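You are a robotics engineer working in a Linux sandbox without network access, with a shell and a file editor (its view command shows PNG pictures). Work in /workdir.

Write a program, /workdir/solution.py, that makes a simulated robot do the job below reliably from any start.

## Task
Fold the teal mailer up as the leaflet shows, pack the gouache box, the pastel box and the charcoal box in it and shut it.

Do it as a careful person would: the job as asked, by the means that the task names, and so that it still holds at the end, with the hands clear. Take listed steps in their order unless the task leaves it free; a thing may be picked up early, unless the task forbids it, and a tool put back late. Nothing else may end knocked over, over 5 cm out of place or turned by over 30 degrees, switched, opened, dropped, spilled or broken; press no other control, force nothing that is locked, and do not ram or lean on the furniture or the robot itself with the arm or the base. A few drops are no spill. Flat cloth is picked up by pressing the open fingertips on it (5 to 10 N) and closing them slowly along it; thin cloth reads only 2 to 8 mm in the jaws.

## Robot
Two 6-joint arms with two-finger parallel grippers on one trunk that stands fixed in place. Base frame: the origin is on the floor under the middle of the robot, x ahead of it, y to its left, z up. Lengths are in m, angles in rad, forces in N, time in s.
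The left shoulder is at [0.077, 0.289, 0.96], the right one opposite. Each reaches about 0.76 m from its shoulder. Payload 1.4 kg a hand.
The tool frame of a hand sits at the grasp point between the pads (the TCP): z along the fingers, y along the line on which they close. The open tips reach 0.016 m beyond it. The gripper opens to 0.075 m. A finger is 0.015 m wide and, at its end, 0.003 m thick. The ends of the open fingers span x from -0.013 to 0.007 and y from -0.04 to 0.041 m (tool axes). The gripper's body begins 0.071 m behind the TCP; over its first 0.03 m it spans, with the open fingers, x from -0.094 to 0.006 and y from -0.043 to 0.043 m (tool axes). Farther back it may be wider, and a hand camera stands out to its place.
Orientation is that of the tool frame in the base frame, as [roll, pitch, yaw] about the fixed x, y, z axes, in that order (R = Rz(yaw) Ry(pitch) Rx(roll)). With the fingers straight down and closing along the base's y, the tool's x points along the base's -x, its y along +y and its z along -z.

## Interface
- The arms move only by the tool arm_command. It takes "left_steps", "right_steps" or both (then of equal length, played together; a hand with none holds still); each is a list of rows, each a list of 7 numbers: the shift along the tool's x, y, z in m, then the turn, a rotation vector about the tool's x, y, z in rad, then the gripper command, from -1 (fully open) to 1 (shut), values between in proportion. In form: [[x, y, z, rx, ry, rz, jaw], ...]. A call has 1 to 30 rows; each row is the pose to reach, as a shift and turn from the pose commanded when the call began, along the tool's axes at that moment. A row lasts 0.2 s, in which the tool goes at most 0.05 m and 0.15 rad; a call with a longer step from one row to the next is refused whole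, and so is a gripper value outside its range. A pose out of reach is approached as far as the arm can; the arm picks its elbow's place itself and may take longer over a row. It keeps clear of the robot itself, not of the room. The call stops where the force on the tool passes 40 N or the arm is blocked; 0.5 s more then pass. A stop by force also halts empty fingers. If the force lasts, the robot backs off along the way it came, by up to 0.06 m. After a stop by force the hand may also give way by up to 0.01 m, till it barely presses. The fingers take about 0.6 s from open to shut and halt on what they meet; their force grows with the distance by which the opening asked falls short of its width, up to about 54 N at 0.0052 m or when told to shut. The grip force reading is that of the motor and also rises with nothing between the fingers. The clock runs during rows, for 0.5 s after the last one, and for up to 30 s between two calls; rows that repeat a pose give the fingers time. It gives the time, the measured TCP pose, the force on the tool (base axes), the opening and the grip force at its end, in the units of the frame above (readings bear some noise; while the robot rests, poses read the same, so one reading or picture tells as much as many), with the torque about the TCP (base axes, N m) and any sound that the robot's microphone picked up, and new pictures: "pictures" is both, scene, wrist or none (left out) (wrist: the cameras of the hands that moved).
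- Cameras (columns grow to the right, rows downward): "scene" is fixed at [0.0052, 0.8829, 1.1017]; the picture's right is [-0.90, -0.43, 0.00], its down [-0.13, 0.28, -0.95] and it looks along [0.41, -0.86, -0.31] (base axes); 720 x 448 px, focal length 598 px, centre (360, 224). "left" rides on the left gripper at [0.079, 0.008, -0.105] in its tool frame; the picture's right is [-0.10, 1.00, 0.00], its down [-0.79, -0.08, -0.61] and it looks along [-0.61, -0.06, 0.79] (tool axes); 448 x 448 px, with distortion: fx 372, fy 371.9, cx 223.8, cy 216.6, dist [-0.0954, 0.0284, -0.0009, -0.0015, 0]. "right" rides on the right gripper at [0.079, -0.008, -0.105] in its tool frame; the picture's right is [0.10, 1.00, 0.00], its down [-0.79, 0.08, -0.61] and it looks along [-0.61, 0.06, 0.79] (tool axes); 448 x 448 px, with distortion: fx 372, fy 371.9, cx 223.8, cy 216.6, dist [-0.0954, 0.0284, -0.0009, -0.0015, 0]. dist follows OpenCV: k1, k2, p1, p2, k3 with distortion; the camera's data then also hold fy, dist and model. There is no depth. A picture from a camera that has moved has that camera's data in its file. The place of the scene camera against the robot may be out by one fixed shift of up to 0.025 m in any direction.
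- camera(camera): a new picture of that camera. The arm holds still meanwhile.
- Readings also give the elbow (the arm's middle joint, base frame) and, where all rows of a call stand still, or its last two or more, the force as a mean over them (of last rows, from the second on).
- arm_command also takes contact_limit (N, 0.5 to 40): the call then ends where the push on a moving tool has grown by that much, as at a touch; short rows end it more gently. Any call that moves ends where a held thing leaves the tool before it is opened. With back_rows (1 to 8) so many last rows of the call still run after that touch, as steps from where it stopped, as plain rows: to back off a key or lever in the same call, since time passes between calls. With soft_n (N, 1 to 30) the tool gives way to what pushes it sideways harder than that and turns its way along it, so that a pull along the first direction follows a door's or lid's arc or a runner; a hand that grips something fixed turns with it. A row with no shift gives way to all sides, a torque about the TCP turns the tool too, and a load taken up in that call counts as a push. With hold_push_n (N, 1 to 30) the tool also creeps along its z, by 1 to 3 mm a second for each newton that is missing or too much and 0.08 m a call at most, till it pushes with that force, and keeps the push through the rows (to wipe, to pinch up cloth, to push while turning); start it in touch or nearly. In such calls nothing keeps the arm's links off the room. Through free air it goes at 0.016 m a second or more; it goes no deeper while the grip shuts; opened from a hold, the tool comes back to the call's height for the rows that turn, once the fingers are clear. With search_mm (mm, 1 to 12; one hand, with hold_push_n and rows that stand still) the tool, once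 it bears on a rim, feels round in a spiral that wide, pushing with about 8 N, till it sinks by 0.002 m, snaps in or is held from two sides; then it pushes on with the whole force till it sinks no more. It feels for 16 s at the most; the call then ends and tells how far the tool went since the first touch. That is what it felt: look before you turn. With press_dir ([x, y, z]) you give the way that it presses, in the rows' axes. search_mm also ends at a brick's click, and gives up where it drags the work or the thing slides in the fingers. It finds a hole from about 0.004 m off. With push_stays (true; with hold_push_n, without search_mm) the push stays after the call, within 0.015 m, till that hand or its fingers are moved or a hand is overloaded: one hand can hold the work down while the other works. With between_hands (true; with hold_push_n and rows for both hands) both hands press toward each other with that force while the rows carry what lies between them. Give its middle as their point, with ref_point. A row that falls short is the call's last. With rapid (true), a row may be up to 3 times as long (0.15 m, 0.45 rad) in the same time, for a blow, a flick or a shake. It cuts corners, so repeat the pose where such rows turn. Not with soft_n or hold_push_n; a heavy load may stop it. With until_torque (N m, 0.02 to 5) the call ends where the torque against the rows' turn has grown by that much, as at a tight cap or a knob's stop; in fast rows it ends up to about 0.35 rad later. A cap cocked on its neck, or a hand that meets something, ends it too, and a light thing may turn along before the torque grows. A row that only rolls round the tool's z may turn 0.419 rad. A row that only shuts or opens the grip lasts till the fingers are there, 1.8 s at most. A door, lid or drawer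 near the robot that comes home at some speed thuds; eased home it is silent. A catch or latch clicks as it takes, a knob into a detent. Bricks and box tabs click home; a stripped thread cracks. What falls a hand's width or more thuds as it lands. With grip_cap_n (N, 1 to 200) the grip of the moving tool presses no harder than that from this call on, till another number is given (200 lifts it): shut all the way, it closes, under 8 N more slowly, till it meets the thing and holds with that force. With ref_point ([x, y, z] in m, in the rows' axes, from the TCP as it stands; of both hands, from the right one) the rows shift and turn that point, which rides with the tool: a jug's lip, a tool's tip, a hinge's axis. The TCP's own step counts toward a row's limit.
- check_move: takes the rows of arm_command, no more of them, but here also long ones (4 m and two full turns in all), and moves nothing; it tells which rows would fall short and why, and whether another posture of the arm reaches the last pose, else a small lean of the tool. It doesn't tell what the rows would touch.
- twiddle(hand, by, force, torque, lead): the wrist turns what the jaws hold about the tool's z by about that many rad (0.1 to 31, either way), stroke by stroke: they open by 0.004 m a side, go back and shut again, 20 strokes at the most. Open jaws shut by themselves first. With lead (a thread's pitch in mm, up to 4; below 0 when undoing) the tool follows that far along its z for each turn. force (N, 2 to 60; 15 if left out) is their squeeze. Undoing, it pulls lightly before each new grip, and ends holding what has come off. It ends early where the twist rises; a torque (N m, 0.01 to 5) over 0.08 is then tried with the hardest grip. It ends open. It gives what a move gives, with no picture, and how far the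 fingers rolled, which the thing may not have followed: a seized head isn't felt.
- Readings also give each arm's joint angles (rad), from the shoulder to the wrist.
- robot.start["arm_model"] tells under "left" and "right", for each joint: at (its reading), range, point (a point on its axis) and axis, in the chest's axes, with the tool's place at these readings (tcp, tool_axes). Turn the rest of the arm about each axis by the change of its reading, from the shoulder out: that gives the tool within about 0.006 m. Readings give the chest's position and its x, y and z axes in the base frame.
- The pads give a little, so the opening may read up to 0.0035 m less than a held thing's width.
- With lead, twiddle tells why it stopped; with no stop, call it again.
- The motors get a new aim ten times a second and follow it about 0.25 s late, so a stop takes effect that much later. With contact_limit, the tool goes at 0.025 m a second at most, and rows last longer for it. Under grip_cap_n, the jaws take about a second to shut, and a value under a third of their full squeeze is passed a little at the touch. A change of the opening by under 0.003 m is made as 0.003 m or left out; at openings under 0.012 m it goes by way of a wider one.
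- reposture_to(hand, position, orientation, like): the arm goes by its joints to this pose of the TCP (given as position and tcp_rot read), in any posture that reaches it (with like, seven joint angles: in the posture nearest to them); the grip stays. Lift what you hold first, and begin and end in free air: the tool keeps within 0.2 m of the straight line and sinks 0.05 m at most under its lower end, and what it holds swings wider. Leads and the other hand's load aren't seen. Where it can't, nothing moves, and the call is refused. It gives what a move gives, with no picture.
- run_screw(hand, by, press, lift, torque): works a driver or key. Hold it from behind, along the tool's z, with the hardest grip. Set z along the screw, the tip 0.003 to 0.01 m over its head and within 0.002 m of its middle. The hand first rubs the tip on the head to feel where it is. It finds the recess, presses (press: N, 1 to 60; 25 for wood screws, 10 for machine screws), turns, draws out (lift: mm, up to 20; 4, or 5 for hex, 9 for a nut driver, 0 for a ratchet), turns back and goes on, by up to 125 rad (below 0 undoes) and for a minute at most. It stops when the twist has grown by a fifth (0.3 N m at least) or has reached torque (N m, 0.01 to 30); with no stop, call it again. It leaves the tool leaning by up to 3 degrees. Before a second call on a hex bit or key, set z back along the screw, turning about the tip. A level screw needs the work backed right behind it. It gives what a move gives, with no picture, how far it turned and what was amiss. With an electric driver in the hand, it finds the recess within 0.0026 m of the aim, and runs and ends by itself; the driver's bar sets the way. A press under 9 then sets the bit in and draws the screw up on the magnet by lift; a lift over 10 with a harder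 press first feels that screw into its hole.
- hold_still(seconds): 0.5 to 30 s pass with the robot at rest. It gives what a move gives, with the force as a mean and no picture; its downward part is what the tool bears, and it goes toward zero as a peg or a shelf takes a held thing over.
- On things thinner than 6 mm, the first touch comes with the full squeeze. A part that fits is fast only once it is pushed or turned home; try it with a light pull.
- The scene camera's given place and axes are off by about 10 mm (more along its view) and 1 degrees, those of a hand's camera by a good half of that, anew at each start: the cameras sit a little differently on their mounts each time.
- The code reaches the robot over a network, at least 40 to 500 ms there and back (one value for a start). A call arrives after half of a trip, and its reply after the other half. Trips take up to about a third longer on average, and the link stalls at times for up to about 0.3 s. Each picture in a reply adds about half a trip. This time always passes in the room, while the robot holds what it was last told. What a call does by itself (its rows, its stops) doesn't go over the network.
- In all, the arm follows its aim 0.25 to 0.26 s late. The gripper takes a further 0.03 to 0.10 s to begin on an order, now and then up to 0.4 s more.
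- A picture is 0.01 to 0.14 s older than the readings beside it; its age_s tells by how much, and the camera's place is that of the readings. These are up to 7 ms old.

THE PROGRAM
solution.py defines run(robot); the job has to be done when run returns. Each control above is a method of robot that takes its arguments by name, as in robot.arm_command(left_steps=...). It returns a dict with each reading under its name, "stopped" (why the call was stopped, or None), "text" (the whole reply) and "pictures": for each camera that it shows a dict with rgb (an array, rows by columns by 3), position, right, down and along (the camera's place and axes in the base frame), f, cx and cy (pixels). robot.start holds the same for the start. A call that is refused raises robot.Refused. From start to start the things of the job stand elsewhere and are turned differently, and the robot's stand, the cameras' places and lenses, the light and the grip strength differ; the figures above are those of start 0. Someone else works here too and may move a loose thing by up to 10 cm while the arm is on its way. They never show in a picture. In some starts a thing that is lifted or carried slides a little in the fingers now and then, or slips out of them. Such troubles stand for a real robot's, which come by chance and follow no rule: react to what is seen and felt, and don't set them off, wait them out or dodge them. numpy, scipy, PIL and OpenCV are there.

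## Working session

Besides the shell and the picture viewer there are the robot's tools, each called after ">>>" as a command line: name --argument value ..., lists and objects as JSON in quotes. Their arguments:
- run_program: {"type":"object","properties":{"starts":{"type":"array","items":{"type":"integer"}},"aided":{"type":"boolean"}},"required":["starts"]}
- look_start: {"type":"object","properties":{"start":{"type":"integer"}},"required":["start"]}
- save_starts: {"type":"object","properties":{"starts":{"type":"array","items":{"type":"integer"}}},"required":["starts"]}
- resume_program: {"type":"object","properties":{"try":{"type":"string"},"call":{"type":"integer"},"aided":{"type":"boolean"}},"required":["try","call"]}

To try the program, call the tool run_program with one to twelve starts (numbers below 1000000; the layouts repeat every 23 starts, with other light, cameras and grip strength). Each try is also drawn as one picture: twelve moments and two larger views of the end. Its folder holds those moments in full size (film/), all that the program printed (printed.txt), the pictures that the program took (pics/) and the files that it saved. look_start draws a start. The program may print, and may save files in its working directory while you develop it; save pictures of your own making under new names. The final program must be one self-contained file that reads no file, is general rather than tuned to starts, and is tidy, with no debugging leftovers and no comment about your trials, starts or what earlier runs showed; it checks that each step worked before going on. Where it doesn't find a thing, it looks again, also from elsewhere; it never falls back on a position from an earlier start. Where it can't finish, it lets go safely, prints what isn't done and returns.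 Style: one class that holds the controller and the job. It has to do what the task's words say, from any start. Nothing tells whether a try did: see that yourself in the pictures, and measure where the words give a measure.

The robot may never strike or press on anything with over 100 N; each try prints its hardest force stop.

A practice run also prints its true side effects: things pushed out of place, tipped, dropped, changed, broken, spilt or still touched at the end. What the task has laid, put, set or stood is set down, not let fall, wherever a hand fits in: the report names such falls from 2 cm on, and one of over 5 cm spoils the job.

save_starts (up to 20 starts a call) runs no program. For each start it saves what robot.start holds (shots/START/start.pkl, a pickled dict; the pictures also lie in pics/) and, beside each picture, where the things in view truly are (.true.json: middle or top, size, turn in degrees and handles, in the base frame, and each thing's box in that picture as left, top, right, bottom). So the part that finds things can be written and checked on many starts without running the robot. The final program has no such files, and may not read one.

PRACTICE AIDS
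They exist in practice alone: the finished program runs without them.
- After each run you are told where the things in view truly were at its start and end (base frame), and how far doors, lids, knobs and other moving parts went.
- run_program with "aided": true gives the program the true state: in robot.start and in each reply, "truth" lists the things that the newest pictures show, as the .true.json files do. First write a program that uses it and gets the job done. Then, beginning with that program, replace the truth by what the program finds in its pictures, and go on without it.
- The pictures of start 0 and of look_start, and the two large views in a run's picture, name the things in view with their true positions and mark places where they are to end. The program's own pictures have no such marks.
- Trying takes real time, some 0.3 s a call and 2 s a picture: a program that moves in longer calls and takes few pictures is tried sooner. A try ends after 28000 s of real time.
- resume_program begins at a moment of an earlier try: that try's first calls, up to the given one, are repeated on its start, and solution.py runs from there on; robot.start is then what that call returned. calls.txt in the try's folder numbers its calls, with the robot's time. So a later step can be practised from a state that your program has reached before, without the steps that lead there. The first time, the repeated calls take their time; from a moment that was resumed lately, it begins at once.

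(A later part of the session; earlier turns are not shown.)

```bash
cd /workdir && cat fin/00_head.py fin/32_things.py fin/52_move.py
```

```text
"""Folds the teal mailer, packs the three boxes in it and shuts it.

Lengths are in metres and angles in radians, unless a name or a comment says otherwise.
"""
import math
import re
from collections import namedtuple
from types import SimpleNamespace

import cv2
import numpy as np
from scipy.linalg import block_diag
from scipy.spatial import cKDTree
from scipy.spatial.transform import Rotation

MM, DEG = 0.001, math.pi / 180
TABLE_Z = 0.74
HANDS = ("left", "right")
OTHER = {"left": "right", "right": "left"}
SIDE = {"left": 1.0, "right": -1.0}
UP = np.array([0.0, 0.0, 1.0])


class NoWay(RuntimeError):
    """An arm finds no free way to its aim."""


def Rx(a):
    c, s = math.cos(a), math.sin(a)
    return np.array([[1, 0, 0], [0, c, -s], [0, s, c]])


def Ry(a):
    c, s = math.cos(a), math.sin(a)
    return np.array([[c, 0, s], [0, 1, 0], [-s, 0, c]])


def Rz(a):
    c, s = math.cos(a), math.sin(a)
    return np.array([[c, -s, 0], [s, c, 0], [0, 0, 1]])


def turn(vector):
    vector = np.array(vector, float)
    return Rotation.from_rotvec(vector.reshape(-1, 3)).as_matrix().reshape(vector.shape + (3,))


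def turn_vector(R):
    return Rotation.from_matrix(R).as_rotvec()


def unit(v):
    v = np.asarray(v, float)
    return v / np.linalg.norm(v, axis=-1, keepdims=True)


def wrap(a):
    return (a + math.pi) % (2 * math.pi) - math.pi


def transposed(M):
    return np.swapaxes(M, -1, -2)


def least_gaps(a, a_radii, b, b_radii):
    """For each ball of a, the gap to the nearest ball of b."""
    squares = (a ** 2).sum(-1)[..., None] + (b ** 2).sum(-1)[..., None, :] - 2 * a @ transposed(b)
    return (np.sqrt(np.maximum(squares, 0)) - b_radii).min(-1) - a_radii


Block = namedtuple("Block", "centre axes half")


def block_gap(block, points):
    """How far points are from a block; less than zero within it."""
    d = np.abs((points - block.centre) @ block.axes) - block.half
    return np.linalg.norm(np.maximum(d, 0), axis=-1) + np.minimum(d.max(-1), 0)


# ---------------------------------------------------------------- the leaflet and the boxes

LEAFLET_LEAN, LEAFLET_WIDTH, LEAFLET_HEIGHT = 30 * DEG, 0.42, 0.3
LEAFLET_TO_EDGE = 0.36  # from the foot of the leaflet, whose stand is at the back of the table, to the front edge
PARAPET_TOP, PARAPET_LIP = 0.95, 0.02


def leaflet_marks():
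    """Points on the leaflet, from the middle of its foot, with weights: plus on its drawings, minus between them."""
    drawn = [(a + da, b + db) for a in (-134, 0, 134) for b, wide in ((52, 30), (137, 12), (218, 14))
             for da in (-wide, wide) for db in (-10, 10)]
    bare = [(a, b) for a in (-200, -67, 67, 200) for b in (42, 62, 127, 147, 228)]
    bare += [(a, b) for a in (-134, 0, 134) for b in (10, 95, 182, 275)]
    a, b = np.array(drawn + bare).T * MM
    weights = np.r_[np.full(len(drawn), 1 / len(drawn)), np.full(len(bare), -1 / len(bare))]
    return np.c_[a, b * math.sin(LEAFLET_LEAN), b * math.cos(LEAFLET_LEAN)], weights


SWATCHES = ((250, 225, 70), (245, 135, 55), (205, 40, 50), (135, 65, 150), (55, 110, 190), (60, 145, 70))
GREYS = tuple((60 + 25 * k, 60 + 25 * k, 70 + 24 * k) for k in range(6))
# Size (mm), colour, ink, the name's words with length and height, and the swatches: colours, pitch, height, place.
BOXES = {
    "gouache": ((85, 50, 17), (238, 231, 216), (60, 55, 55), ("GOUACHE", 62, 9.5), (SWATCHES, 10.9, 8.3, -15.8)),
    "pastel": ((100, 48, 17), (232, 145, 66), (85, 55, 40), ("SOFT PASTELS", 73, 8), (SWATCHES, 12.7, 8, -15.5)),
    "charcoal": ((125, 32, 16), (50, 52, 60), (205, 200, 195), ("CHARCOAL", 80, 10), (GREYS, 16, 5, -10.2)),
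}


def opponents(rgb):
    """Brightness and two colour contrasts, on a log scale, so that light and colour cast only shift them."""
    logs = np.log(rgb.astype(np.float32) + 15)
    return logs @ np.array([[0.25, 1, 0], [0.25, -1, 0.8], [0.25, 0, -0.8]], np.float32)


def box_template(name, step):
    """The print on the top of a box, without its rim; rows run along its length."""
    (length, width, _), colour, ink, (words, long, high), (swatches, pitch, height, place) = BOXES[name]
    rows, columns = (round((size - 5) * MM / step) for size in (length, width))
    a, b = np.meshgrid(*[(np.arange(6 * n) - (6 * n - 1) / 2) * step / MM / 6 for n in (rows, columns)], indexing="ij")
    image = np.zeros(a.shape + (3,), np.float32) + colour
    for k, swatch in enumerate(swatches):
        image[(np.abs(a - (k - 2.5) * pitch) < 0.45 * pitch) & (np.abs(b - place) < height / 2)] = swatch
    for text, long, high, place, bold in ((words, long, high, 0, 9), ("CARNEVAUX", 48 if width > 40 else 60, 5.5,
                                                                      0.31 * width, 4)):
        letters = cv2.putText(np.zeros((100, 600), np.uint8), text, (10, 70), cv2.FONT_HERSHEY_SIMPLEX, 2, 1, bold)
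        x, y, w, h = cv2.boundingRect(letters)
        image[sample(letters, np.dstack([x + w * (0.5 + a / long), y + h * (0.5 - (b - place) / high)])) > 0] = ink
    image = cv2.GaussianBlur(image, (0, 0), max(0.5, 1.3 * MM / step) * 6)
    return opponents(cv2.resize(image, (columns, rows), interpolation=cv2.INTER_AREA))


def fine_detail(image, seen, size):
    """An image less its blur, which takes out most of a shadow."""
    weight = seen.astype(np.float32)
    blur = cv2.GaussianBlur(image * weight[..., None], (0, 0), size) / (cv2.GaussianBlur(weight, (0, 0), size) + 1e-4)[..., None]
    detail = image - blur
    return np.tanh(detail / 0.35) * weight[..., None]


def likeness(image, seen, template, size):
    """How like the template each part of an image is, in pattern and in contrast; 1 at the most."""
    whole = np.ones(template.shape[:2], np.float32)
    image, pattern = fine_detail(image, seen, size), fine_detail(template, whole, size)
    inner = np.pad(whole[size // 2:-(size // 2), size // 2:-(size // 2)], size // 2)
    shared, own, expected, share = (cv2.matchTemplate(a.astype(np.float32), b, cv2.TM_CCORR) for a, b in (
        (image, pattern * inner[..., None]), ((image ** 2).sum(2), inner), (seen, (pattern ** 2).sum(2) * inner), (seen, whole / whole.sum())))
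    return np.where(share > 0.65, (1.4 + 0.6 * share) * shared / (own + expected + 1e-3), 0)


def box_block(name, place, level=0.0):
    size = np.array(BOXES[name][0]) * MM
    return Block(np.array([*place[:2], TABLE_Z + level * MM + size[2] / 2]), Rz(place[2]), size / 2)


    # ------------------------------------------------------------ moving the hands

    def call(self, control, **arguments):
        reply = getattr(self.robot, control)(**arguments)
        self.reply.update(reply)
        self.clicks += str(reply.get("heard", "")).count("click")
        return reply

    def wait(self, seconds):
        self.call("hold_still", seconds=seconds)

    def read(self, hand):
        R = Rotation.from_euler("xyz", self.reply[hand + "_tcp_rot"]).as_matrix()
        return np.array(self.reply[hand + "_position"]), R

    def width(self, hand):
        return self.reply[hand + "_gripper_width"]

    def where(self, hand):
        """The key at which a hand truly is."""
        p, R = self.true_pose(hand, *self.read(hand))
        return Key(p + R @ TIP, R, self.width(hand), hand in self.aim and self.aim[hand].grip, np.zeros(3))

    def settle(self, hand):
        """Takes the place where a hand has come to rest as its aim."""
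        self.command[hand], self.aim[hand] = self.read(hand), self.where(hand)

    def order(self, hand, k):
        """The pose to command for a key, and the joints' room there; soft joints are sent on by what its force bends."""
        p, R = self.pose_to_read(hand, k.tip - k.R @ TIP, k.R)
        q, room = solve_arm(hand, p, R)
        if k.force.any():
            points, axes, _, _ = chain(hand, q)
            torque = (np.cross(axes, (p + R @ TIP)[..., None, :] - points) * k.force[..., None, :]).sum(-1)
            p, R = chain(hand, q + torque / STIFFNESS)[2:]
            room = np.minimum(room, solve_arm(hand, p, R)[1])
        return p, R, room

    def orders(self, hand, keys):
        """Keys with their poses, led in from the pose now commanded in steps that the robot accepts."""
        rows, (p0, R0) = [], self.command[hand]
        for k in keys:
            p1, R1, _ = self.order(hand, k)
            spin = turn_vector(R0.T @ R1)
            count = 1 + int(max(np.linalg.norm(p1 - p0) / 0.047, np.linalg.norm(spin) / 0.143))
            rows += [(k, p0 + (p1 - p0) * t, R0 @ turn(spin * t)) for t in np.arange(1, count + 1) / count]
            p0, R0 = p1, R1
        return rows

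    def steps(self, hand, rows):
        """As many of the first rows as one call takes, in the form that the robot wants."""
        (p0, R0), steps = self.command[hand], []
        for k, p, R in rows[:30]:
            spin, jaw = turn_vector(R0.T @ R), 1.0 if k.grip else 1 - 2 * max(k.width, 1.1 * MM) / OPENING
            if np.linalg.norm(spin) > 1.6:
                break
            steps.append([*map(float, R0.T @ (p - p0)), *map(float, spin), max(float(jaw), -1.0)])
        return steps

    def play(self, hand, keys, **options):
        """Takes a hand through keys, one a row; where it cannot press so hard, it goes on with less force."""
        rows, restarts = self.orders(hand, keys), 0
        while rows:
            steps = self.steps(hand, rows)
            force, done = max(np.linalg.norm(k.force) for k, _, _ in rows[:len(steps)]), 0
            laden = self.aim[hand].grip and self.width(hand) > 0.02
            if any("fall short" in name for name in self.robot.check_move(**{hand + "_steps": steps})):
                if force < 2:
                    raise NoWay(f"the {hand} hand cannot reach its aim")
                trouble, ease = "it cannot press there", 0.8
            else:
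                trouble = self.call("arm_command", **{hand + "_steps": steps}, **options)["stopped"]
                self.aim[hand], self.command[hand] = rows[len(steps) - 1][0], rows[len(steps) - 1][1:]
                if not trouble:
                    rows = rows[len(steps):]
                    continue
                # The robot takes card that slides along a finger for a thing that is lost, and a hard push for a block.
                ease = float(not laden) if "held thing left" in trouble else 0.8 * (force > 9)
                done = int((re.findall(r"row (\d+)", trouble) or [1])[0]) - 1
                self.command = {h: self.read(h) for h in HANDS}
                if ease and self.aim[OTHER[hand]].force.any():
                    self.play(OTHER[hand], [self.aim[OTHER[hand]]])
            restarts += 1
            if not ease or restarts > 9:
                self.aim = {h: self.where(h) for h in HANDS}
                raise RuntimeError(f"the {hand} hand was stopped: {trouble}")
            rows = self.orders(hand, [k._replace(force=k.force * ease) for k, _, _ in rows[done:]])

    def move(self, hand, *keys, speed=0.12, spin=0.55, hold=0, exact=False, **options):
        """Goes straight from key to key; with `exact`, it then makes up for what friction has left over."""
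        a, rows = self.aim[hand], []
        for b in keys:
            twist = turn_vector(a.R.T @ b.R)
            seconds = max(np.linalg.norm(b.tip - a.tip) / speed, np.linalg.norm(twist) / spin,
                          np.linalg.norm(b.force - a.force) / 25, 0.01)
            count = math.ceil(5 * seconds)
            for t in np.arange(1, count + 1) / count:
                width = b.width if a.grip else a.width + (b.width - a.width) * t
                rows.append(Key(a.tip + (b.tip - a.tip) * t, a.R @ turn(twist * t), width, b.grip,
                                a.force + (b.force - a.force) * t))
            a = b
        self.play(hand, rows + rows[-1:] * hold, **options)
        miss = a.tip - self.where(hand).tip
        if exact and 2 * MM < np.linalg.norm(miss) < 10 * MM:
            self.move(hand, a._replace(tip=a.tip + miss), speed=0.05)

    def trace(self, hand, keys, speed=0.06):
        """Goes through keys against a load, adding the force that makes up for each step's lag."""
        extra = np.zeros(3)
        for k in keys:
            self.move(hand, k._replace(force=k.force + extra), speed=speed)
            lag = k.tip - self.where(hand).tip
            extra = np.clip(extra + 0.7 * stiffness_at(hand, joints_at(hand, k)[0], k.tip) @ lag, -12, 12)

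    def clearance(self, hand, q, opening, load=None):
        """How much room an arm, and a load that it holds (balls in tool axes), has at these postures."""
        balls, radii = body_balls(hand, q, opening), BODY_RADII
        gap = (block_gap(PLATFORM, balls) - radii)[..., :-3].min(-1) - 0.01
        if load is not None:
            p, R = chain(hand, q)[2:]
            balls = np.concatenate([balls, p[..., None, :] + load[:, :3] @ transposed(R)], -2)
            radii, gap = np.r_[radii, load[:, 3]], np.minimum(gap, self.on_table(p))
        gaps = balls[..., 2] - TABLE_Z - 0.02
        origin, axes = self.mailer()
        for name, (R, t) in panel_frames(self.x[ANGLES]).items():
            gaps = np.minimum(gaps, panel_gap(name, ((balls - origin) @ axes - t) @ R))
        for block in (*self.room.values(), *map(self.block_of, self.boxes)):
            gaps = np.minimum(gaps, block_gap(block, balls))
        gaps = np.minimum(gaps, least_gaps(balls, 0.015, self.arm_balls(OTHER[hand])[12:], BODY_RADII[12:]))
        return np.minimum(gap, (gaps - radii).min(-1))

    def arm_balls(self, hand):
        k = self.where(hand)
        return body_balls(hand, joints_at(hand, k)[0], k.width)

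    def route(self, hand, start, goal, opening, load):
        """Postures between which an arm goes straight, by its joints, through free air."""
        weight, ends = np.array([0.4, 0.4, 0.35, 0.25, 0.2, 0.1]), np.array([start, goal])
        tight = self.clearance(hand, ends, opening, load) - 0.003

        def apart(a, b):
            return np.linalg.norm((a - b) * weight, axis=-1)

        def free(a, b):
            path = np.linspace(a, b, 2 + int(apart(a, b) / 0.015))
            needed = np.minimum((tight + 0.15 * apart(path[:, None], ends)).min(1), 0.025)
            return (self.clearance(hand, path, opening, load) >= needed).all()

        way, trees, random = [start, goal], ([[start]], [[goal]]), np.random.default_rng(1)
        for n in range(0 if free(start, goal) else 900):
            tree, other = trees[n % 2], trees[1 - n % 2]
            q = tree[random.integers(len(tree))][-1]
            q = q + random.normal(size=6) * 0.05 / weight + (other[0][0] - q) * random.uniform(0, 0.4)
            q = np.clip(q, Q_LOW + 0.15, Q_HIGH - 0.15)
            near, far = (min(branches, key=lambda branch: apart(branch[-1], q)) for branches in (tree, other))
            if free(near[-1], q):
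                tree.append(near + [q])
                if free(far[-1], q):
                    way = (tree[-1] + far[::-1])[::1 - 2 * (n % 2)]
                    break
            if n == 899:
                raise NoWay(f"the {hand} hand finds no free way")
        short, i = [start], 0
        while i < len(way) - 1:
            i = next(j for j in range(len(way) - 1, i, -1) if j == i + 1 or free(way[i], way[j]))
            short.append(way[i])
        return short

    def travel(self, hand, goal, load=None):
        """Takes a hand to a key by a free way."""
        now = self.aim[hand]
        way = self.route(hand, joints_at(hand, now)[0], joints_at(hand, goal)[0], max(goal.width, now.width), load)
        rows = []
        for a, b in zip(way, way[1:]):
            p, R = chain(hand, np.linspace(a, b, 21))[2:]
            spins = turn_vector(transposed(R[:-1]) @ R[1:])
            count = 1 + int(20 * max(np.linalg.norm(np.diff(p, axis=0), axis=1).max() / 0.035,
                                     np.linalg.norm(spins, axis=1).max() / 0.125))
            places = zip(*chain(hand, np.linspace(a, b, count + 1)[1:])[2:])
            rows += [goal._replace(tip=p + R @ TIP, R=R) for p, R in places]
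        self.play(hand, rows)

    def park(self, hand):
        rest = key((250, 300 * SIDE[hand], 990), hand_axes(0, 10), 75)
        if np.linalg.norm(self.aim[hand].tip - rest.tip) > 0.01:
            self.travel(hand, rest)
```

```bash
cd /workdir && cat fin/58_look.py fin/60_plan.py fin/62_shift.py fin/50_state.py
```

```text
    def viewpoints(self, hand, target, count, distances=(0.24, 0.42)):
        """Keys, with the fingers open, from which a hand's camera has a point well in its picture."""
        R = hand_axes(*self.random.uniform((-180, -25, -55), (180, 55, 55), (8000, 3)).T)
        sight = R @ SIGHT
        eye = target - sight * self.random.uniform(*distances, (len(R), 1))
        keys = key((eye + R @ (TIP - EYE)) / MM, R, 75)
        q, room = joints_at(hand, keys)
        fit = np.flatnonzero((room > 0.2) & (sight[:, 2] < -0.3) & (eye[:, 0] > 0.2))[:6 * count]
        fit = fit[self.clearance(hand, q[fit], OPENING) > 0.03][:count]
        return [keys._replace(tip=keys.tip[n], R=R[n]) for n in fit]

    def gain_from(self, view, known):
        """By how much a picture would lessen the doubt about where the mailer's edges are, in square metres."""
        P, gain = block_diag(known.P, np.diag(SHOT_SPREAD ** 2)), 0.0
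        spread = np.sqrt(known.P.diagonal()) * (np.arange(N_STATE) >= ANGLES.start)
        for x in (known.x - 0.7 * spread, known.x + 0.7 * spread):
            px, _, H, _ = self.expected_edges(view, x)
            if len(px):
                H = H[(np.abs(px - view.size / 2) < view.size / 2 - 25).all(1) & ~self.behind_arms(view, px)]
                after = np.linalg.solve(np.eye(len(P)) + P @ H.T @ H / 8 ** 2, P)
                gain += (P - after).diagonal()[POSE.start:N_STATE] @ LEVERS ** 2 / 2
        return gain

    def go_to_see(self, hand, known, worth):
        """Takes a hand to where its camera tells most about the mailer, if that is worth the way."""
        origin, axes = self.mailer(known.x)
        middles = np.array([corners.mean(0) for corners in np.split(panel_corners(known.x[ANGLES]), CORNER_ENDS)])
        doubts = known.P.diagonal()[ANGLES] + 1e-6
        doubtful = middles[1 + self.random.choice(len(doubts), 5, p=doubts / doubts.sum())]
        camera = SimpleNamespace(**{**vars(self.last_view[hand]), "opening": OPENING, "other_arm": self.arm_balls(OTHER[hand])})
        whole, options = known.P.diagonal()[POSE.start:] @ LEVERS ** 2, []
        for target in (middles.mean(0), *(0.75 * doubtful + 0.25 * middles.mean(0))):
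            for k in self.viewpoints(hand, origin + axes @ target, 8):
                gain = self.gain_from(view_from(camera, *self.order(hand, k)[:2]), known)
                way = np.abs(joints_at(hand, k)[0] - joints_at(hand, self.aim[hand])[0]).max()
                if gain > worth:
                    options.append(((whole - gain) * (1 + 0.05 * way), k))
        for _, k in sorted(options, key=lambda option: option[0])[:4]:
            try:
                self.travel(hand, k)
                return True
            except NoWay:
                continue
        return False

    def evidence(self, views, found):
        """The share of the expected edges that a fit has found, and the share of the teal that its outline covers."""
        inside, teal = np.sum([np.hstack(self.outline_scores(view, found.x[None])) for view in views], 0)
        return len(found.matched) / max(len(found.expected), 60), inside / max(teal, 200)

    def look(self, hand, least=2):
        """Finds the mailer's place and creases anew with a free hand; where they don't fit, it searches more widely."""
        for attempt in range(3):
            self.expect(self.fixed, 2)
            views, known = [], self
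            while len(views) < 5 and self.go_to_see(hand, known, 0 if len(views) < least + attempt else (6 * MM) ** 2):
                views.append(self.snap(hand))
                known = self.make_out(views)
            edges, cover = self.evidence(views, known) if views else (0, 0)
            if edges > 0.2 and edges + cover > 1 - 0.1 * attempt:
                self.x, self.P = known.x, known.P
                return
            self.doubt(0.05, 15, 4 + 8 * attempt)
        raise RuntimeError("the mailer is not to be made out")

    def glance(self, hand):
        """Checks, from where a hand hovers, that nobody has moved the mailer."""
        views = [self.snap(hand)]
        found = self.fit(views, self.x, (15, 9, 5, 3))
        edges, cover = self.evidence(views, found)
        if len(found.expected) > 25 and edges < 0.15 and cover < 0.7:
            self.doubt(0.04, 10)
            raise RuntimeError("the mailer has been moved")

    # ------------------------------------------------------------ finding room

    def room_for(self, points, radii=0.0):
        """The least gap between balls and the things that are to stay where they are."""
        return np.min([(block_gap(block, points) - radii).min(-1) for block in (*self.room.values(), *self.parked)], 0)

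    def on_table(self, points):
        """How far points are within the table's edges."""
        return (self.table.half - np.abs((points - self.table.centre) @ self.table.axes))[..., :2].min(-1)

    def room_for_mailer(self, shape, places):
        origin, axes = placed(places)
        points = origin[:, None] + rim(shape) @ transposed(axes)
        gap = np.minimum(self.room_for(points), block_gap(PLATFORM, points).min(-1))
        return np.minimum(gap, self.on_table(points[:, :4]).min(-1) + 0.01)

    def room_for_arm(self, hand, k):
        """An arm's balls at keys, and its least room: to the things round it, and in its joints at 0.1 m a radian."""
        p, R, room = self.order(hand, k)
        balls, sent = (body_balls(hand, q, k.width) for q in (joints_at(hand, k)[0], solve_arm(hand, p, R)[0]))
        gap = np.minimum(self.room_for(balls[..., OUTER_BALLS, :], BODY_RADII[OUTER_BALLS]),
                         (block_gap(PLATFORM, sent[..., 60:-3, :]) - BODY_RADII[60:-3]).min(-1) - 0.014)
        return balls, np.minimum(gap, 0.1 * room)

    def room_for_stage(self, stage, places):
        """The least room that the mailer and the arms have in a stage, with the mailer at each of many places."""
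        room = self.room_for_mailer(stage.shape, places)
        for move in stage.moves:
            arms = {hand: [] for hand in HANDS}
            for hand, keys in move.items():
                for k in keys:
                    balls, gap = self.room_for_arm(hand, moved(k, *placed(places)))
                    for other in arms[OTHER[hand]]:
                        for a, b in ((balls, other), (other, balls)):
                            apart = least_gaps(a[:, -10:], BODY_RADII[-10:], b[:, 70:], BODY_RADII[70:])
                            gap = np.minimum(gap, apart.min(-1) - 0.022)
                    arms[hand].append(balls)
                    room = np.minimum(room, gap)
        return room

    def best_place(self, *names):
        """The place for the mailer with most room for a stage and, where that costs little, for the next ones."""
        random, best = np.random.default_rng(1), np.array([STAGES[names[0]].place])
        for count, spread in ((250, 1.0), (100, 0.4), (80, 0.15)):
            moves = random.normal(size=(count, 3)) * (0.035, 0.07, 14 * DEG) * spread
            places = np.r_[best, best[random.integers(len(best), size=count)] + moves]
            rooms = np.minimum([self.room_for_stage(STAGES[name], places) for name in names], AMPLE)
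            score = rooms[0] + 0.3 * rooms[1:].sum(0) - 0.01 * place_distance(places, STAGES[names[0]].place)
            best = places[np.argsort(-score)[:6]]
        return best[0]

    # ------------------------------------------------------------ moving the mailer

    def plan_pushes(self, goal):
        """Pushes that take the flat blank toward a place: for each the hand, its twist, its way and the blank's way."""
        grid, pushers = table_grid(0.015), [(hand, twist) for twist in (0, -70, 70) for hand in HANDS]
        reach = [np.minimum(self.room_for_arm(hand, pusher(hand, twist, grid))[1], self.on_table(grid)).astype(np.float32)
                 for hand, twist in pushers]
        least = min(self.room_for_mailer({}, self.x[None, PLACE])[0] - 0.006, 0.002)
        beam, best = [(0.0, self.x[PLACE], [])], (3 * place_distance(self.x[PLACE], goal), [])
        for _ in range(7):
            options = []
            for cost, place, plan in beam:
                places, tips = pushed(place)
                cells, rooms = (tips - grid[0, 0])[..., 1::-1] / 0.015, []
                for (hand, twist), room in zip(pushers, reach):
                    distance = from_base(hand, tips)[0]
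                    digs_in = (distance > 0.47) & (distance[:, 1:2] - distance[:, :1] > 0.01)
                    if twist:
                        digs_in |= (pusher(hand, twist, tips).R[..., 0] * unit(np.gradient(tips, axis=1))).sum(-1) > 0.45
                    rooms.append(np.where(digs_in, -1, np.minimum(sample(room, cells), AMPLE - 0.005 * bool(twist))))
                rooms = np.minimum.accumulate(rooms, 2)
                usable, room = rooms.max(0) > 0.008, np.full(tips.shape[:2], -1.0)
                room[usable] = self.room_for_mailer({}, places[usable])
                for n, m in np.argwhere(np.minimum.accumulate(room, 1)[:, 1:] > least) + (0, 1):
                    tight = max(0.015 - room[n, m], 0) + max(0.02 - rooms[:, n, m].max(), 0)
                    step = (*pushers[rooms[:, n, m].argmax()], tips[n, :m + 1], places[n, :m + 1])
                    options.append((cost + 0.035 + 0.3 * PUSH_STEPS[m] + 1.5 * tight, places[n, m], plan + [step]))
            beam = []
            for option in sorted(options, key=lambda option: option[0] + 1.5 * place_distance(option[1], goal))[:600]:
                if len(beam) < 14 and all(place_distance(option[1], other[1]) > 0.025 for other in beam):
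                    beam.append(option)
                    best = min(best, (option[0] + 3 * place_distance(option[1], goal), option[2]), key=lambda pair: pair[0])
            beam = [option for option in beam if option[0] + 0.04 < best[0]]
        return best[1]

    def push(self, hand, twist, tips, places):
        """Pushes the flat blank by its rim, and looks where it got to."""
        self.park(OTHER[hand])
        start = pusher(hand, twist, tips[0])
        self.travel(hand, shifted(start, 0, 0, 40))
        self.move(hand, shifted(start, 0, 0, 8))
        self.move(hand, pressing(start, 3), speed=0.03)
        self.move(hand, *(pusher(hand, twist, tip, 3) for tip in tips[1:]), speed=0.08)
        self.move(hand, shifted(self.where(hand), 0, 0, 50))
        way = np.linalg.norm(tips[-1] - tips[0])
        self.x[PLACE] = places[-1]
        self.doubt(0.005 + 0.12 * way, 2 + 45 * way)
        self.look(hand, 1)

    def plan_carry(self, hand, held, shape, start, goal):
        """Places that the mailer passes on the roomiest way to a goal, held at a key."""
        middles = (start + goal) / 2 + np.r_[np.zeros((1, 3)), self.random.normal(size=(120, 3)) * (0.04, 0.08, 0.25)]
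        t = np.linspace(0, 1, 3 + int(place_distance(start, goal) / 0.02))[:, None, None]
        ways = np.swapaxes(start + t * (goal - start) + 4 * t * (1 - t) * (middles - middles[0]), 0, 1)
        places = ways[:, 1:-1].reshape(-1, 3)
        room = np.minimum(self.room_for_mailer(shape, places), self.room_for_arm(hand, moved(held, *placed(places)))[1])
        room = np.minimum(room.reshape(len(ways), -1).min(1), AMPLE)
        return ways[np.argmax(room - 0.05 * place_distance(middles, middles[0]))]

    def carry(self, hand, goal, lift):
        """Moves the mailer with the hand that holds it, and looks at it with the other one."""
        held = self.in_mailer(self.aim[hand])
        way = self.plan_carry(hand, held, self.x[ANGLES], self.x[PLACE], goal)
        self.park(OTHER[hand])
        self.move(hand, *(moved(shifted(held, 0, 0, lift), *placed(place)) for place in way), speed=0.07, spin=0.4)
        self.move(hand, moved(held, *placed(goal)), speed=0.03)
        self.x[PLACE] = goal
        self.doubt(0.008, 4, 2)
        self.look(OTHER[hand])

    def has_room(self, name):
        """Whether the mailer lies well enough for a stage."""
        here, there = self.room_for_stage(STAGES[name], np.array([self.x[PLACE], self.places[name]]))
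        return here > min(0.012, there - 0.006)

# ---------------------------------------------------------------- the controller and the job

# What is known is one Kalman state: both arms' errors, the mailer's pose and its crease angles.
ARM = {"left": slice(0, N_ERROR), "right": slice(N_ERROR, 2 * N_ERROR)}
POSE = slice(2 * N_ERROR, 2 * N_ERROR + 6)  # the mailer's x, y, lift, and its turns about x, y, z
PLACE = POSE.start + np.array([0, 1, 5])
ANGLE = {name: POSE.stop + i for i, name in enumerate(CREASES)}
N_STATE = POSE.stop + len(CREASES)
ANGLES = slice(POSE.stop, N_STATE)
SHOT_SPREAD = np.array([0.002] * 3 + [0.0006] * 3)  # the part of a camera's error that is new in each picture
LEVERS = np.r_[[2.0] * 3, [0.3] * 3, [0.06] * len(CREASES)]  # how much each part of the mailer's state matters
EAR_IN = 76  # degrees from which an ear does not hinder its side wall
BOX_LIKENESS = 0.62  # from which a box counts as seen
LEEWAY = 0.01  # that a box needs from the work
HOVER = 45  # mm over a box's place at which it is carried
EDGE_UP = 6  # degrees from which a finger gets under a flap
AMPLE = 0.025  # room that is not worth adding to
SURVEY = {  # places (mm), headings and leans from which the hands see the whole table
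    "left": ((320, 300, 990, 100, -10), (400, 300, 1030, 40, 20), (240, 360, 1000, 0, 10), (260, 200, 990, 30, 15),
             (360, 200, 1000, -60, 10), (360, 100, 1030, -60, 20), (300, 100, 1000, -20, 35)),
    "right": ((280, -200, 990, -100, -10), (320, -200, 990, -60, 20), (280, -360, 1010, 20, 10),
              (400, -200, 1030, 0, 20), (400, -100, 1030, 20, 20), (360, -200, 1000, 60, 10), (300, -20, 990, 60, 15)),
}


class MailerJob:
    def __init__(self, robot):
        self.robot, self.reply = robot, dict(robot.start)
        self.x = np.r_[ERROR_MEAN, ERROR_MEAN, np.zeros(N_STATE - POSE.start)]
        self.P = np.diag(np.r_[ERROR_SPREAD, ERROR_SPREAD, np.full(N_STATE - POSE.start, 1e-4)] ** 2)
        self.command, self.aim = {}, {}
        for hand in HANDS:
            self.settle(hand)
        self.room = {"unknown": Block(np.array([0.5, 0, 0.5]), np.eye(3), np.array([1, 1, 0.44]))}
        self.boxes, self.last_view, self.random = {}, {}, np.random.default_rng(1)
        self.places, self.holds, self.clicks = {}, {}, 0
        self.beneath, self.handled, self.parked, self.packed = {}, [], [], []
        self.finished, self.locked, self.presses, self.fixed = [], {}, {}, {}

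    # ------------------------------------------------------------ what is known

    def assume(self, index, value, spread):
        self.x[index] = value
        self.P[index, :] = self.P[:, index] = 0
        self.P[index, index] = np.square(spread)

    def doubt(self, shift, turn_degrees, creases=0.0):
        """Allows for the mailer having slid and turned, and for its creases having given way, by about so much."""
        spread = np.r_[shift, shift, 0, 0, 0, turn_degrees * DEG, np.full(len(CREASES), creases * DEG)]
        self.P[POSE.start:, POSE.start:] += np.diag(spread ** 2)

    def expect(self, angles, spread):
        for name, degrees in angles.items():
            self.assume(ANGLE[name], degrees * DEG, spread * DEG)

    def loose(self):
        """Where in the state the creases are whose angles are hardly known."""
        return [n for n in ANGLE.values() if self.P[n, n] > (6 * DEG) ** 2]

    def angle(self, name):
        return self.x[ANGLE[name]] / DEG

    def mailer(self, x=None):
        """The mailer's origin and axes in the base frame."""
        px, py, lift, roll, pitch, yaw = (self.x if x is None else x)[POSE]
        return np.array([px, py, TABLE_Z + lift]), turn((roll, pitch, 0)) @ Rz(yaw)

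    def true_pose(self, hand, p, R):
        error = error_terms(hand, p, R) @ self.x[ARM[hand]]
        return p + error[3:], turn(error[:3]) @ R

    def pose_to_read(self, hand, p, R):
        """The pose that a hand reads when it truly is at p, R."""
        read_p, read_R = p, R
        for _ in range(3):
            error = error_terms(hand, read_p, read_R) @ self.x[ARM[hand]]
            read_p, read_R = p - error[..., 3:], turn(-error[..., :3]) @ R
        return read_p, read_R

    def camera(self, view, x=None, shot=0.0):
        error = view.terms @ (self.x if x is None else x)[ARM[view.hand]] + shot
        return view.place + error[3:], turn(error[:3]) @ view.axes
```

```bash
cd /workdir && cat fin/70_fold.py
```

```text
    # ------------------------------------------------------------ folding

    def at(self, side, *keys):
        """Keys for a side of the mailer, in the base frame."""
        return [moved(k, *self.mailer()) for k in for_side(side, keys)]

    def in_mailer(self, k):
        origin, axes = self.mailer()
        return moved(k, -origin @ axes, axes.T)

    def take_hold(self, side, name):
        """Holds the mailer with one hand, and puts it where the hand on the other side can work on it."""
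        hand, (k, wall) = OTHER[side], HOLDS[name]
        if self.holds.get(hand) == name:
            return
        self.let_go(hand)
        if self.holds.get(side, "").startswith("front") and wall == "front":
            self.let_go(side)
        if side not in self.holds:
            self.park(side)
        _, crease, axis, _, _ = PANELS[wall]
        leaning = swung(k, crease / MM, axis * (self.angle(wall) - 90 if wall != "base" else 0))
        wide = opened(leaning, 40 if name in ("front wall", "back ear") else 30)
        self.travel(hand, *self.at(side, shifted(wide, 0, -40 * (wall == "back"), 100 - wide.tip[2] / MM)))
        if not self.holds:
            self.glance(hand)
        self.move(hand, *self.at(side, wide), hold=1, exact=True)
        self.move(hand, *self.at(side, leaning), hold=2, grip_cap_n=200)
        self.holds[hand] = name
        if not 0.3 < self.width(hand) / k.width < 2:
            raise RuntimeError(f"the {hand} hand has no hold on the {name}")
        if wall == "back":
            k = swung(k, crease / MM, axis * 4)
            self.move(hand, *self.at(side, k), speed=0.04)
        self.move(hand, *self.at(side, bearing_down(k, 15 if wall == "back" else 9)), speed=0.04)
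        if wall != "base":
            self.expect({wall: 90}, 4)

    def let_go(self, hand):
        if self.holds.pop(hand, None):
            k = opened(self.where(hand), 34)
            self.move(hand, k, hold=1, grip_cap_n=200)
            self.move(hand, k._replace(tip=k.tip * (1, 1, 0) + (TABLE_Z + 0.105) * UP))
            self.doubt(0.002, 1, 1)

    def get_ready(self, stage, side, hold):
        """Takes hold of the mailer and, if it lies badly for a stage, carries it to a better place."""
        self.take_hold(side, hold)
        for _ in range(3):
            if not self.has_room(stage):
                self.let_go(side)
                self.carry(OTHER[side], self.places[stage], 2 if hold == "front rim" else 12)

    def bend(self, side, path, dwell=4.0):
        """Goes along a path with the fingers of one hand, and gives the crease time to take its set."""
        self.travel(side, *self.at(side, path.come[0]))
        self.move(side, *self.at(side, *path.come[1:]), speed=0.08)
        self.trace(side, self.at(side, *path.sweep))
        self.wait(dwell)
        self.move(side, *self.at(side, *path.leave))
        self.doubt(0.003, 1.5, 1)

    def pinch_up(self, name):
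        """Lifts the edge of the flat front wall or tuck off the table, so that a finger gets under it."""
        hand, span = ("right", 67) if name == "front" else ("left", 65)

        def go(*steps, **options):
            self.move(hand, *self.at("right", *(crease_pinch(name, *step) for step in steps)), **options)

        self.park(OTHER[hand])
        self.travel(hand, *self.at("right", crease_pinch(name, 40, -2.8, 75, 3)))
        self.glance(hand)
        go((10, -2.8, 75, 3), hold=1, exact=True)
        go((3, -2.8, 75, 3, 8), speed=0.03, hold=1)
        go((3, -2.8, span + 1, 0, 8), hold=1)
        go((3, -1.5, span, 0, 24))
        go((3, -1.5, span, 0, 24, True), hold=1, grip_cap_n=18)
        width = self.width(hand) / MM
        if width > span - 8:
            go(*((3, roll, width, 0, 24, True) for roll in (10, 20, 32)), spin=0.4)
        roll = 32 if width > span - 8 else 0
        go((3, roll, 75, 1, 10), hold=1, grip_cap_n=200)
        go((15, roll, 75, 1), (50, 0, 75))
        self.doubt(0.003, 1.5)
        self.expect({name: 10}, 8)
        self.look(hand)

    def raise_walls(self):
        """One hand ploughs the front wall over and holds it down, while the other does the same with the back wall."""
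        front, back = front_wall_path(), back_wall_path()
        self.park("right")
        self.travel("left", *self.at("right", base_hold(50)))
        self.glance("left")
        self.move("left", *self.at("right", base_hold(12)))
        self.move("left", *self.at("right", base_hold(3, 20)), speed=0.03)
        self.travel("right", *self.at("right", front.come[0]))
        self.move("right", *self.at("right", front.come[1]))
        self.move("right", *self.at("right", front.come[2]), speed=0.03, hold=1, exact=True)
        self.move("right", *self.at("right", front.come[3]), speed=0.04)
        self.trace("right", self.at("right", *front.sweep))
        self.move("left", *self.at("right", shifted(base_hold(20), 0, 25, 0), shifted(base_hold(50), 0, 65, 0)))
        self.doubt(0.004, 2)
        self.expect({"front": 120}, 45)
        self.expect(both_sides("front ear", angle=-10), 5.5)
        self.look("left")
        if self.angle("front") > 100:
            self.travel("left", *self.at("right", back.come[0]))
            self.move("left", *self.at("right", back.come[1]))
            self.move("left", *self.at("right", back.come[2]), speed=0.03, hold=1, exact=True)
            self.move("left", *self.at("right", back.come[3]), speed=0.04)
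            self.move("left", *self.at("right", *back.come[4:]), speed=0.055)
            self.trace("left", self.at("right", *back.sweep[:5]))
            self.move("right", self.aim["right"]._replace(R=self.mailer()[1] @ hand_axes(0, 0, 73)))
            self.trace("left", self.at("right", *back.sweep[5:]))
            self.wait(5)
            self.move("left", *self.at("right", *back.leave), speed=0.1)
            self.expect({"back": 65}, 30)
            self.expect({"lid": 0, "tuck": self.angle("tuck")}, 8)
        self.move("right", *self.at("right", *front.leave), speed=0.1)
        self.doubt(0.004, 2)
        self.expect({"front": min(self.angle("front"), 86)}, 10)
        self.look("right")

    def fold_ears(self, side):
        self.get_ready(f"{side} ears", side, "front wall")
        paths = {f"{side} back ear": back_ear_path(self.angle("back")), f"{side} front ear": front_ear_path()}
        for name, path in paths.items():
            if self.angle(name) < EAR_IN:
                self.bend(side, path)
                self.expect({name: 75}, 25)
                self.expect({"back": self.angle("back")}, 8)
        self.look(side)

    def lean_lid(self):
        self.bend("right", lid_lean_path(), 3)
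        self.expect({"lid": -18}, 10)
        self.look("right")

    def fold_side(self, side):
        """The holding hand tips the mailer, so that the other gets under the flap and rolls it into a double wall."""
        curled = sum(self.angle(f"{side} {name}") for name in SIDE_WALL) > 100
        holder, path = OTHER[side], side_path(curled)
        self.locked[side], self.presses[side] = False, 0
        before = self.where(holder).tip
        held, = for_side(side, [self.in_mailer(self.aim[holder])])
        self.travel(side, *self.at(side, path.come[0]))
        self.move(side, *self.at(side, shifted(path.come[1], 0, 0, 10)))
        self.move(side, *self.at(side, path.come[1]), speed=0.025)
        if not curled:
            self.move(holder, *self.at(side, shifted(swung(held, (-98, 0, 0), (0, -6, 0)), 0, 0, 1)), speed=0.06)
        self.move(side, *self.at(side, *path.come[2:]), speed=0.06)
        self.move(holder, *self.at(side, bearing_down(swung(held, held.tip / MM, (0, 3, 0)), 18)), speed=0.05)
        self.x[PLACE[:2]] += (self.where(holder).tip - before)[:2]
        self.trace(side, self.at(side, *path.sweep))
        self.wipe_down(side)
        self.move(holder, *self.at(side, held), speed=0.05)
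        self.doubt(0.004, 2, 1)
        self.expect({f"{side} {name}": 90 for name in ("front ear", "back ear")}, 3)
        self.expect({f"{side} {name}": 88 if self.locked[side] else 75 for name in SIDE_WALL}, 5 if self.locked[side] else 22)
        self.look(side)

    def wipe_down(self, side):
        """Squeezes the double wall, and strokes the inner wall down with a light grip, so that its tabs find their slots."""
        clicks = self.clicks
        for z, squeeze in ((15, 200), (25, 7)):
            self.move(side, *self.at(side, astride_side(z, 16, 93)), speed=0.03, grip_cap_n=200)
            self.move(side, *self.at(side, astride_side(z, 10, grip=True)), hold=5, grip_cap_n=squeeze)
            strokes = [pressing(astride_side(z, 10, grip=True), newtons) for z, newtons in ((z - 2, 4), (10, 7), (7, 9))]
            self.move(side, *self.at(side, *strokes), speed=0.008, hold=2, grip_cap_n=6)
            self.move(side, *self.at(side, astride_side(10, 16, 93)), hold=1, grip_cap_n=200)
            self.locked[side] |= self.clicks > clicks
            if self.locked[side]:
                break
        self.move(side, *self.at(side, astride_side(20, 30), astride_side(100, 30)))

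    def wipe_again(self, side):
        self.travel(side, *self.at(side, astride_side(100, 40, 90)))
        self.move(side, *self.at(side, astride_side(75, 40, 90)), exact=True)
        self.move(side, *self.at(side, astride_side(18, 36, 88)), speed=0.05)
        self.wipe_down(side)

    def press_side(self, side):
        """Presses on the top of the double wall till its tabs are fully home."""
        clicks = self.clicks
        self.travel(side, *self.at(side, on_side(100)))
        self.move(side, *self.at(side, on_side(76)), exact=True)
        self.move(side, *self.at(side, on_side(70, 4), on_side(70, 18)), speed=0.03, hold=3)
        self.move(side, *self.at(side, on_side(100)))
        self.presses[side] += 1
        self.locked[side] |= self.clicks > clicks or self.presses[side] > 2
        self.doubt(0.003, 1.5, 1)
        self.expect({f"{side} {name}": 90 if self.locked[side] else 75 for name in SIDE_WALL}, 3 if self.locked[side] else 20)
        self.look(side)

    def fold_wing(self, side):
        self.get_ready(f"{side} wing", side, "front rim")
        self.bend(side, wing_path(self.angle("lid")))
        self.expect({"lid": self.angle("lid")}, 8)
        self.expect({f"{side} wing": 75}, 30)
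        self.look(side)

    def fold_tuck(self):
        self.get_ready("tuck", "right", "front rim")
        path = tuck_path(self.angle("lid"), self.angle("tuck"))
        come, sweep, leave = (self.at("right", *part) for part in path)
        self.travel("right", come[0])
        self.move("right", come[1], exact=True)
        self.move("right", *come[2:4], speed=0.04)
        self.move("right", come[4], hold=2, grip_cap_n=200)
        self.move("right", *sweep, speed=0.06, spin=0.4)
        self.wait(4)
        self.move("right", *leave[:4], speed=0.06)
        self.wait(2)
        self.move("right", leave[4], speed=0.06)
        self.move("right", leave[5], hold=1)
        self.move("right", leave[6])
        self.doubt(0.003, 1.5, 1)
        self.expect({"lid": -3}, 12)
        self.expect({"tuck": 55}, 22)
        self.look("right")

    def shut(self):
        if not self.has_room("shutting"):
            self.get_ready("shutting", "right", "front rim")
        if self.holds:
            self.let_go("left")
            self.park("left")
            self.look("right")
        come, sweep, leave = (self.at("right", *part) for part in shutting_path(self.angle("lid"), self.angle("tuck")))
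        self.travel("right", come[0])
        self.glance("right")
        self.move("right", come[1], speed=0.05)
        self.trace("right", sweep, speed=0.05)
        self.move("right", *leave[:5], speed=0.05)
        self.wait(6)
        self.move("right", leave[5])
        self.doubt(0.006, 3)
        self.expect({"lid": 75}, 20)
        self.expect({"tuck": 85}, 15)
        self.look("right")
```

```bash
cd /workdir && cat fin/42_push.py && sed -n 1,69p fin/56_survey.py | grep -n "def \|\"\"\"" && sed -n '/def get_bearings/,$p' fin/57_room.py fin/56_survey.py && grep -n "def swept" -A22 fin/*.py | cut -d- -f3- && grep -n "def box_key" -A16 fin/40_keys.py
```

```text
def push_options():
    """Where a fingertip may push the flat blank's rim: points, outward normals, and the blank's twist per metre."""
    middle, gyration, options = np.array([0, 0.052, 0]), 0.14, []
    spots = ((40, -125.5, -90), (80, -125.5, -90), (105, -123.5, -90), (149, -88, 0), (200, -55, -90), (238, -31, 0),
             (238, 31, 0), (200, 55, 90), (149, 88, 0), (144, 195, 0), (118, 222, 71), (82, 265, 0), (40, 300.5, 90),
             (5, 300.5, 90))
    for u, v, facing in spots:
        for s in (1, -1):
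            point, normal = np.array([s * u, v, 0]) * MM, Rz(facing * DEG)[:, 0] * (s, 1, 1)
            for slant in (-0.25, 0, 0.25):
                force = -Rz(slant) @ normal
                spin = np.cross(point - middle, force) / gyration ** 2
                way = np.linalg.norm(force + np.cross(spin, point - middle))
                options.append((point, normal, (force - np.cross(spin, middle) + spin) / way))
    return map(np.array, zip(*options))


PUSH_POINTS, PUSH_NORMALS, PUSH_TWISTS = push_options()
PUSH_STEPS = np.arange(0, 0.151, 0.015)


def pushed(place):
    """For each push and each length of it: where the blank gets to from a place, and where the fingertip is then."""
    angle = PUSH_TWISTS[:, 2:] * PUSH_STEPS
    chord = PUSH_STEPS * np.sinc(angle / (2 * math.pi))
    shift = (about(2, place[2] + angle / 2) @ (PUSH_TWISTS * (1, 1, 0))[:, None, :, None])[..., 0] * chord[..., None]
    places = place + shift + angle[..., None] * UP
    origins, axes = placed(places)
    touch = PUSH_POINTS[:, None] + PUSH_NORMALS[:, None] * np.where(PUSH_STEPS > 0, 0.001, 0.018)[:, None]
    return places, origins + (axes @ touch[..., None])[..., 0]


def from_base(hand, points):
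    """The distance of points from the foot of an arm, and their bearing in degrees."""
    x, y = points[..., 0] - BASE_X, points[..., 1] - SIDE[hand] * BASE_Y
    return np.hypot(x, y), np.degrees(np.arctan2(y, x))


def pusher(hand, twist, tips, newtons=0):
    """The shut fingers on the table, leaning as the reach asks and twisted about themselves by so many degrees."""
    distance, bearing = from_base(hand, tips)
    lean = np.interp(distance, (0.2, 0.3, 0.44, 0.52, 0.7), (-15, 2, 2, 22, 46))
    return key(tips / MM, hand_axes(bearing, lean) @ Rz(twist * DEG), force=-newtons * UP)


# How a box is taken: the hand's lean and roll (degrees), its offset along the box and its opening (mm).
Grasp = namedtuple("Grasp", "lean roll along opening")


def box_key(place, level, grasp, grip=False):
    """The key across a box that lies at a place, `level` mm above the table."""
    origin, axes = placed(place)
    R = hand_axes(np.degrees(place[..., 2]), grasp.lean, grasp.roll)
    return key(origin / MM + axes @ np.array([grasp.along, 0, level + 5]), R, grasp.opening, grip=grip)


def box_outline(name):
    """Points round the foot of a box, in its own axes."""
    length, width, _ = BOXES[name][0]
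    return np.array([(a * length, b * width, 0) for a in (-0.5, -0.25, 0, 0.25, 0.5) for b in (-0.5, 0.5)]) * MM


def swept(points):
    """Search trees of points, for boxes that lie one, two and three high; what passes over them is farther off."""
    return [cKDTree(np.c_[points[:, :2], np.maximum(points[:, 2] - TABLE_Z - top, 0)]) for top in (0.027, 0.044, 0.061)]


def leeway(name, places, busy, level=0):
    """How far a box at each of some places is from the points that will be swept."""
    origins, axes = placed(places)
    outlines = (origins[:, None] + box_outline(name) @ transposed(axes)) * (1, 1, 0)
    return np.minimum(busy[min(round(level / 17), 2)].query(outlines)[0].min(1), 0.06)


1:    def survey(self, hands):
2:        """Pictures of the whole table from high above it."""
13:    def calibration_poses(self, hand, count):
14:        """Varied poses from which a hand sees the blank."""
31:    def learn_from(self, view):
36:    def calibrate(self, count):
37:        """Learns both arms' errors from close pictures of the flat blank."""
47:    def get_bearings(self):
48:        """Finds the blank, the room and the boxes, and learns how the hands lie off their readings."""
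    def get_bearings(self):
        """Finds the blank, the room and the boxes, and learns how the hands lie off their readings."""
        for hand in HANDS:
            self.move(hand, opened(shifted(self.aim[hand], 0, 0, max(0, 990 - self.aim[hand].tip[2] / MM)), 75))
        views = self.survey(HANDS)
        place, score = self.find_blank(views)
        if score < 0.3:
            raise RuntimeError("the mailer is not to be seen")
        self.assume(PLACE, place, (0.02, 0.02, 0.08))
        for hand in HANDS:
            self.see_fingertips([view for view in views if view.hand == hand])
        for view in views:
            self.mask_arms(view)
        cover = np.array([self.outline_scores(view, self.x[None])[0][0] for view in views])
        for n in np.argsort(-cover)[:(cover > 100).sum()]:
            self.learn_from(views[n])
        self.map_room(views, 0.015)
        close = self.calibrate(9)
        self.map_room(views + close, 0)
        self.P -= self.P[:, PLACE] @ np.linalg.solve(self.P[np.ix_(PLACE, PLACE)] + 1e-8 * np.eye(3), self.P[PLACE])
        self.note_boxes(views + close)
        self.places = {name: self.best_place(*list(STAGES)[n:n + (3 if 0 < n < 8 else 1)]) for n, name in enumerate(STAGES)}

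fin/42_push.py:63:def swept(points):
    """Search trees of points, for boxes that lie one, two and three high; what passes over them is farther off."""
    return [cKDTree(np.c_[points[:, :2], np.maximum(points[:, 2] - TABLE_Z - top, 0)]) for top in (0.027, 0.044, 0.061)]


def leeway(name, places, busy, level=0):
    """How far a box at each of some places is from the points that will be swept."""
    origins, axes = placed(places)
    outlines = (origins[:, None] + box_outline(name) @ transposed(axes)) * (1, 1, 0)
    return np.minimum(busy[min(round(level / 17), 2)].query(outlines)[0].min(1), 0.06)
```

```bash
cd /workdir && time python3 tools/pl2.py 21 && cat tools/top2.py | head -40
```

```text
21  gou 37>24 d0.62 cha DRAW[15, 0, 27, 37, 47] pas 47>11 d0.49 cha DRAW[15, 0, 27, 37, 47] cha DRAW[15, 0, 27, 37, 47] cha DRAW[15, 0, 27, 37, 47] | gou 37>60 d0.55 P pas 47>60 d0.46 P cha DRAW[] cha DRAW[] cha DRAW[] cha 47>60 d0.36 P 47s
import sys; sys.path.insert(0,'tools'); from lib3 import *
def top(c,places=(),extra=None):
    im=np.full((330,480,3),255,np.uint8); px=lambda p:np.round(np.c_[(0.65-np.array(p)[:,1])*400,(0.9-np.array(p)[:,0])*400]).astype(np.int32)
    def blk(b,col):
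        pts=b.centre+np.array([(i,j,k) for i in(-1,1) for j in(-1,1) for k in(-1,1)])*b.half@b.axes.T; cv2.polylines(im,[cv2.convexHull(px(pts))],True,col,1)
    if extra is not None:
        for p in px(extra): cv2.circle(im,tuple(map(int,p)),1,(255,220,220),-1)
    for n,b in c.room.items(): blk(b,(150,150,150))
    blk(c.table,(0,0,255)); blk(PLATFORM,(0,0,0))
    for b in c.boxes.values(): blk(b,(255,100,0))
    for p,col in zip(places,((0,150,150),(0,200,0),(200,0,200))):
        o,A=placed(p)
        for pn in PANELS.values(): cv2.polylines(im,[px(o+np.insert(pn[3],2,0,1)@A.T)],True,col,1)
    return im
if __name__=='__main__':
    ims=[]
    for n in map(int,sys.argv[1:]):
        c=roomjob(n); c.boxes={k:box_block(k,p) for k,p in c.found.items()}; ims.append(top(c,[c.x[PLACE],c.best_place('walls')]))
    sheet(ims,3,labels=sys.argv[1:])
real	0m47.329s
user	0m45.216s
sys	0m2.039s
```

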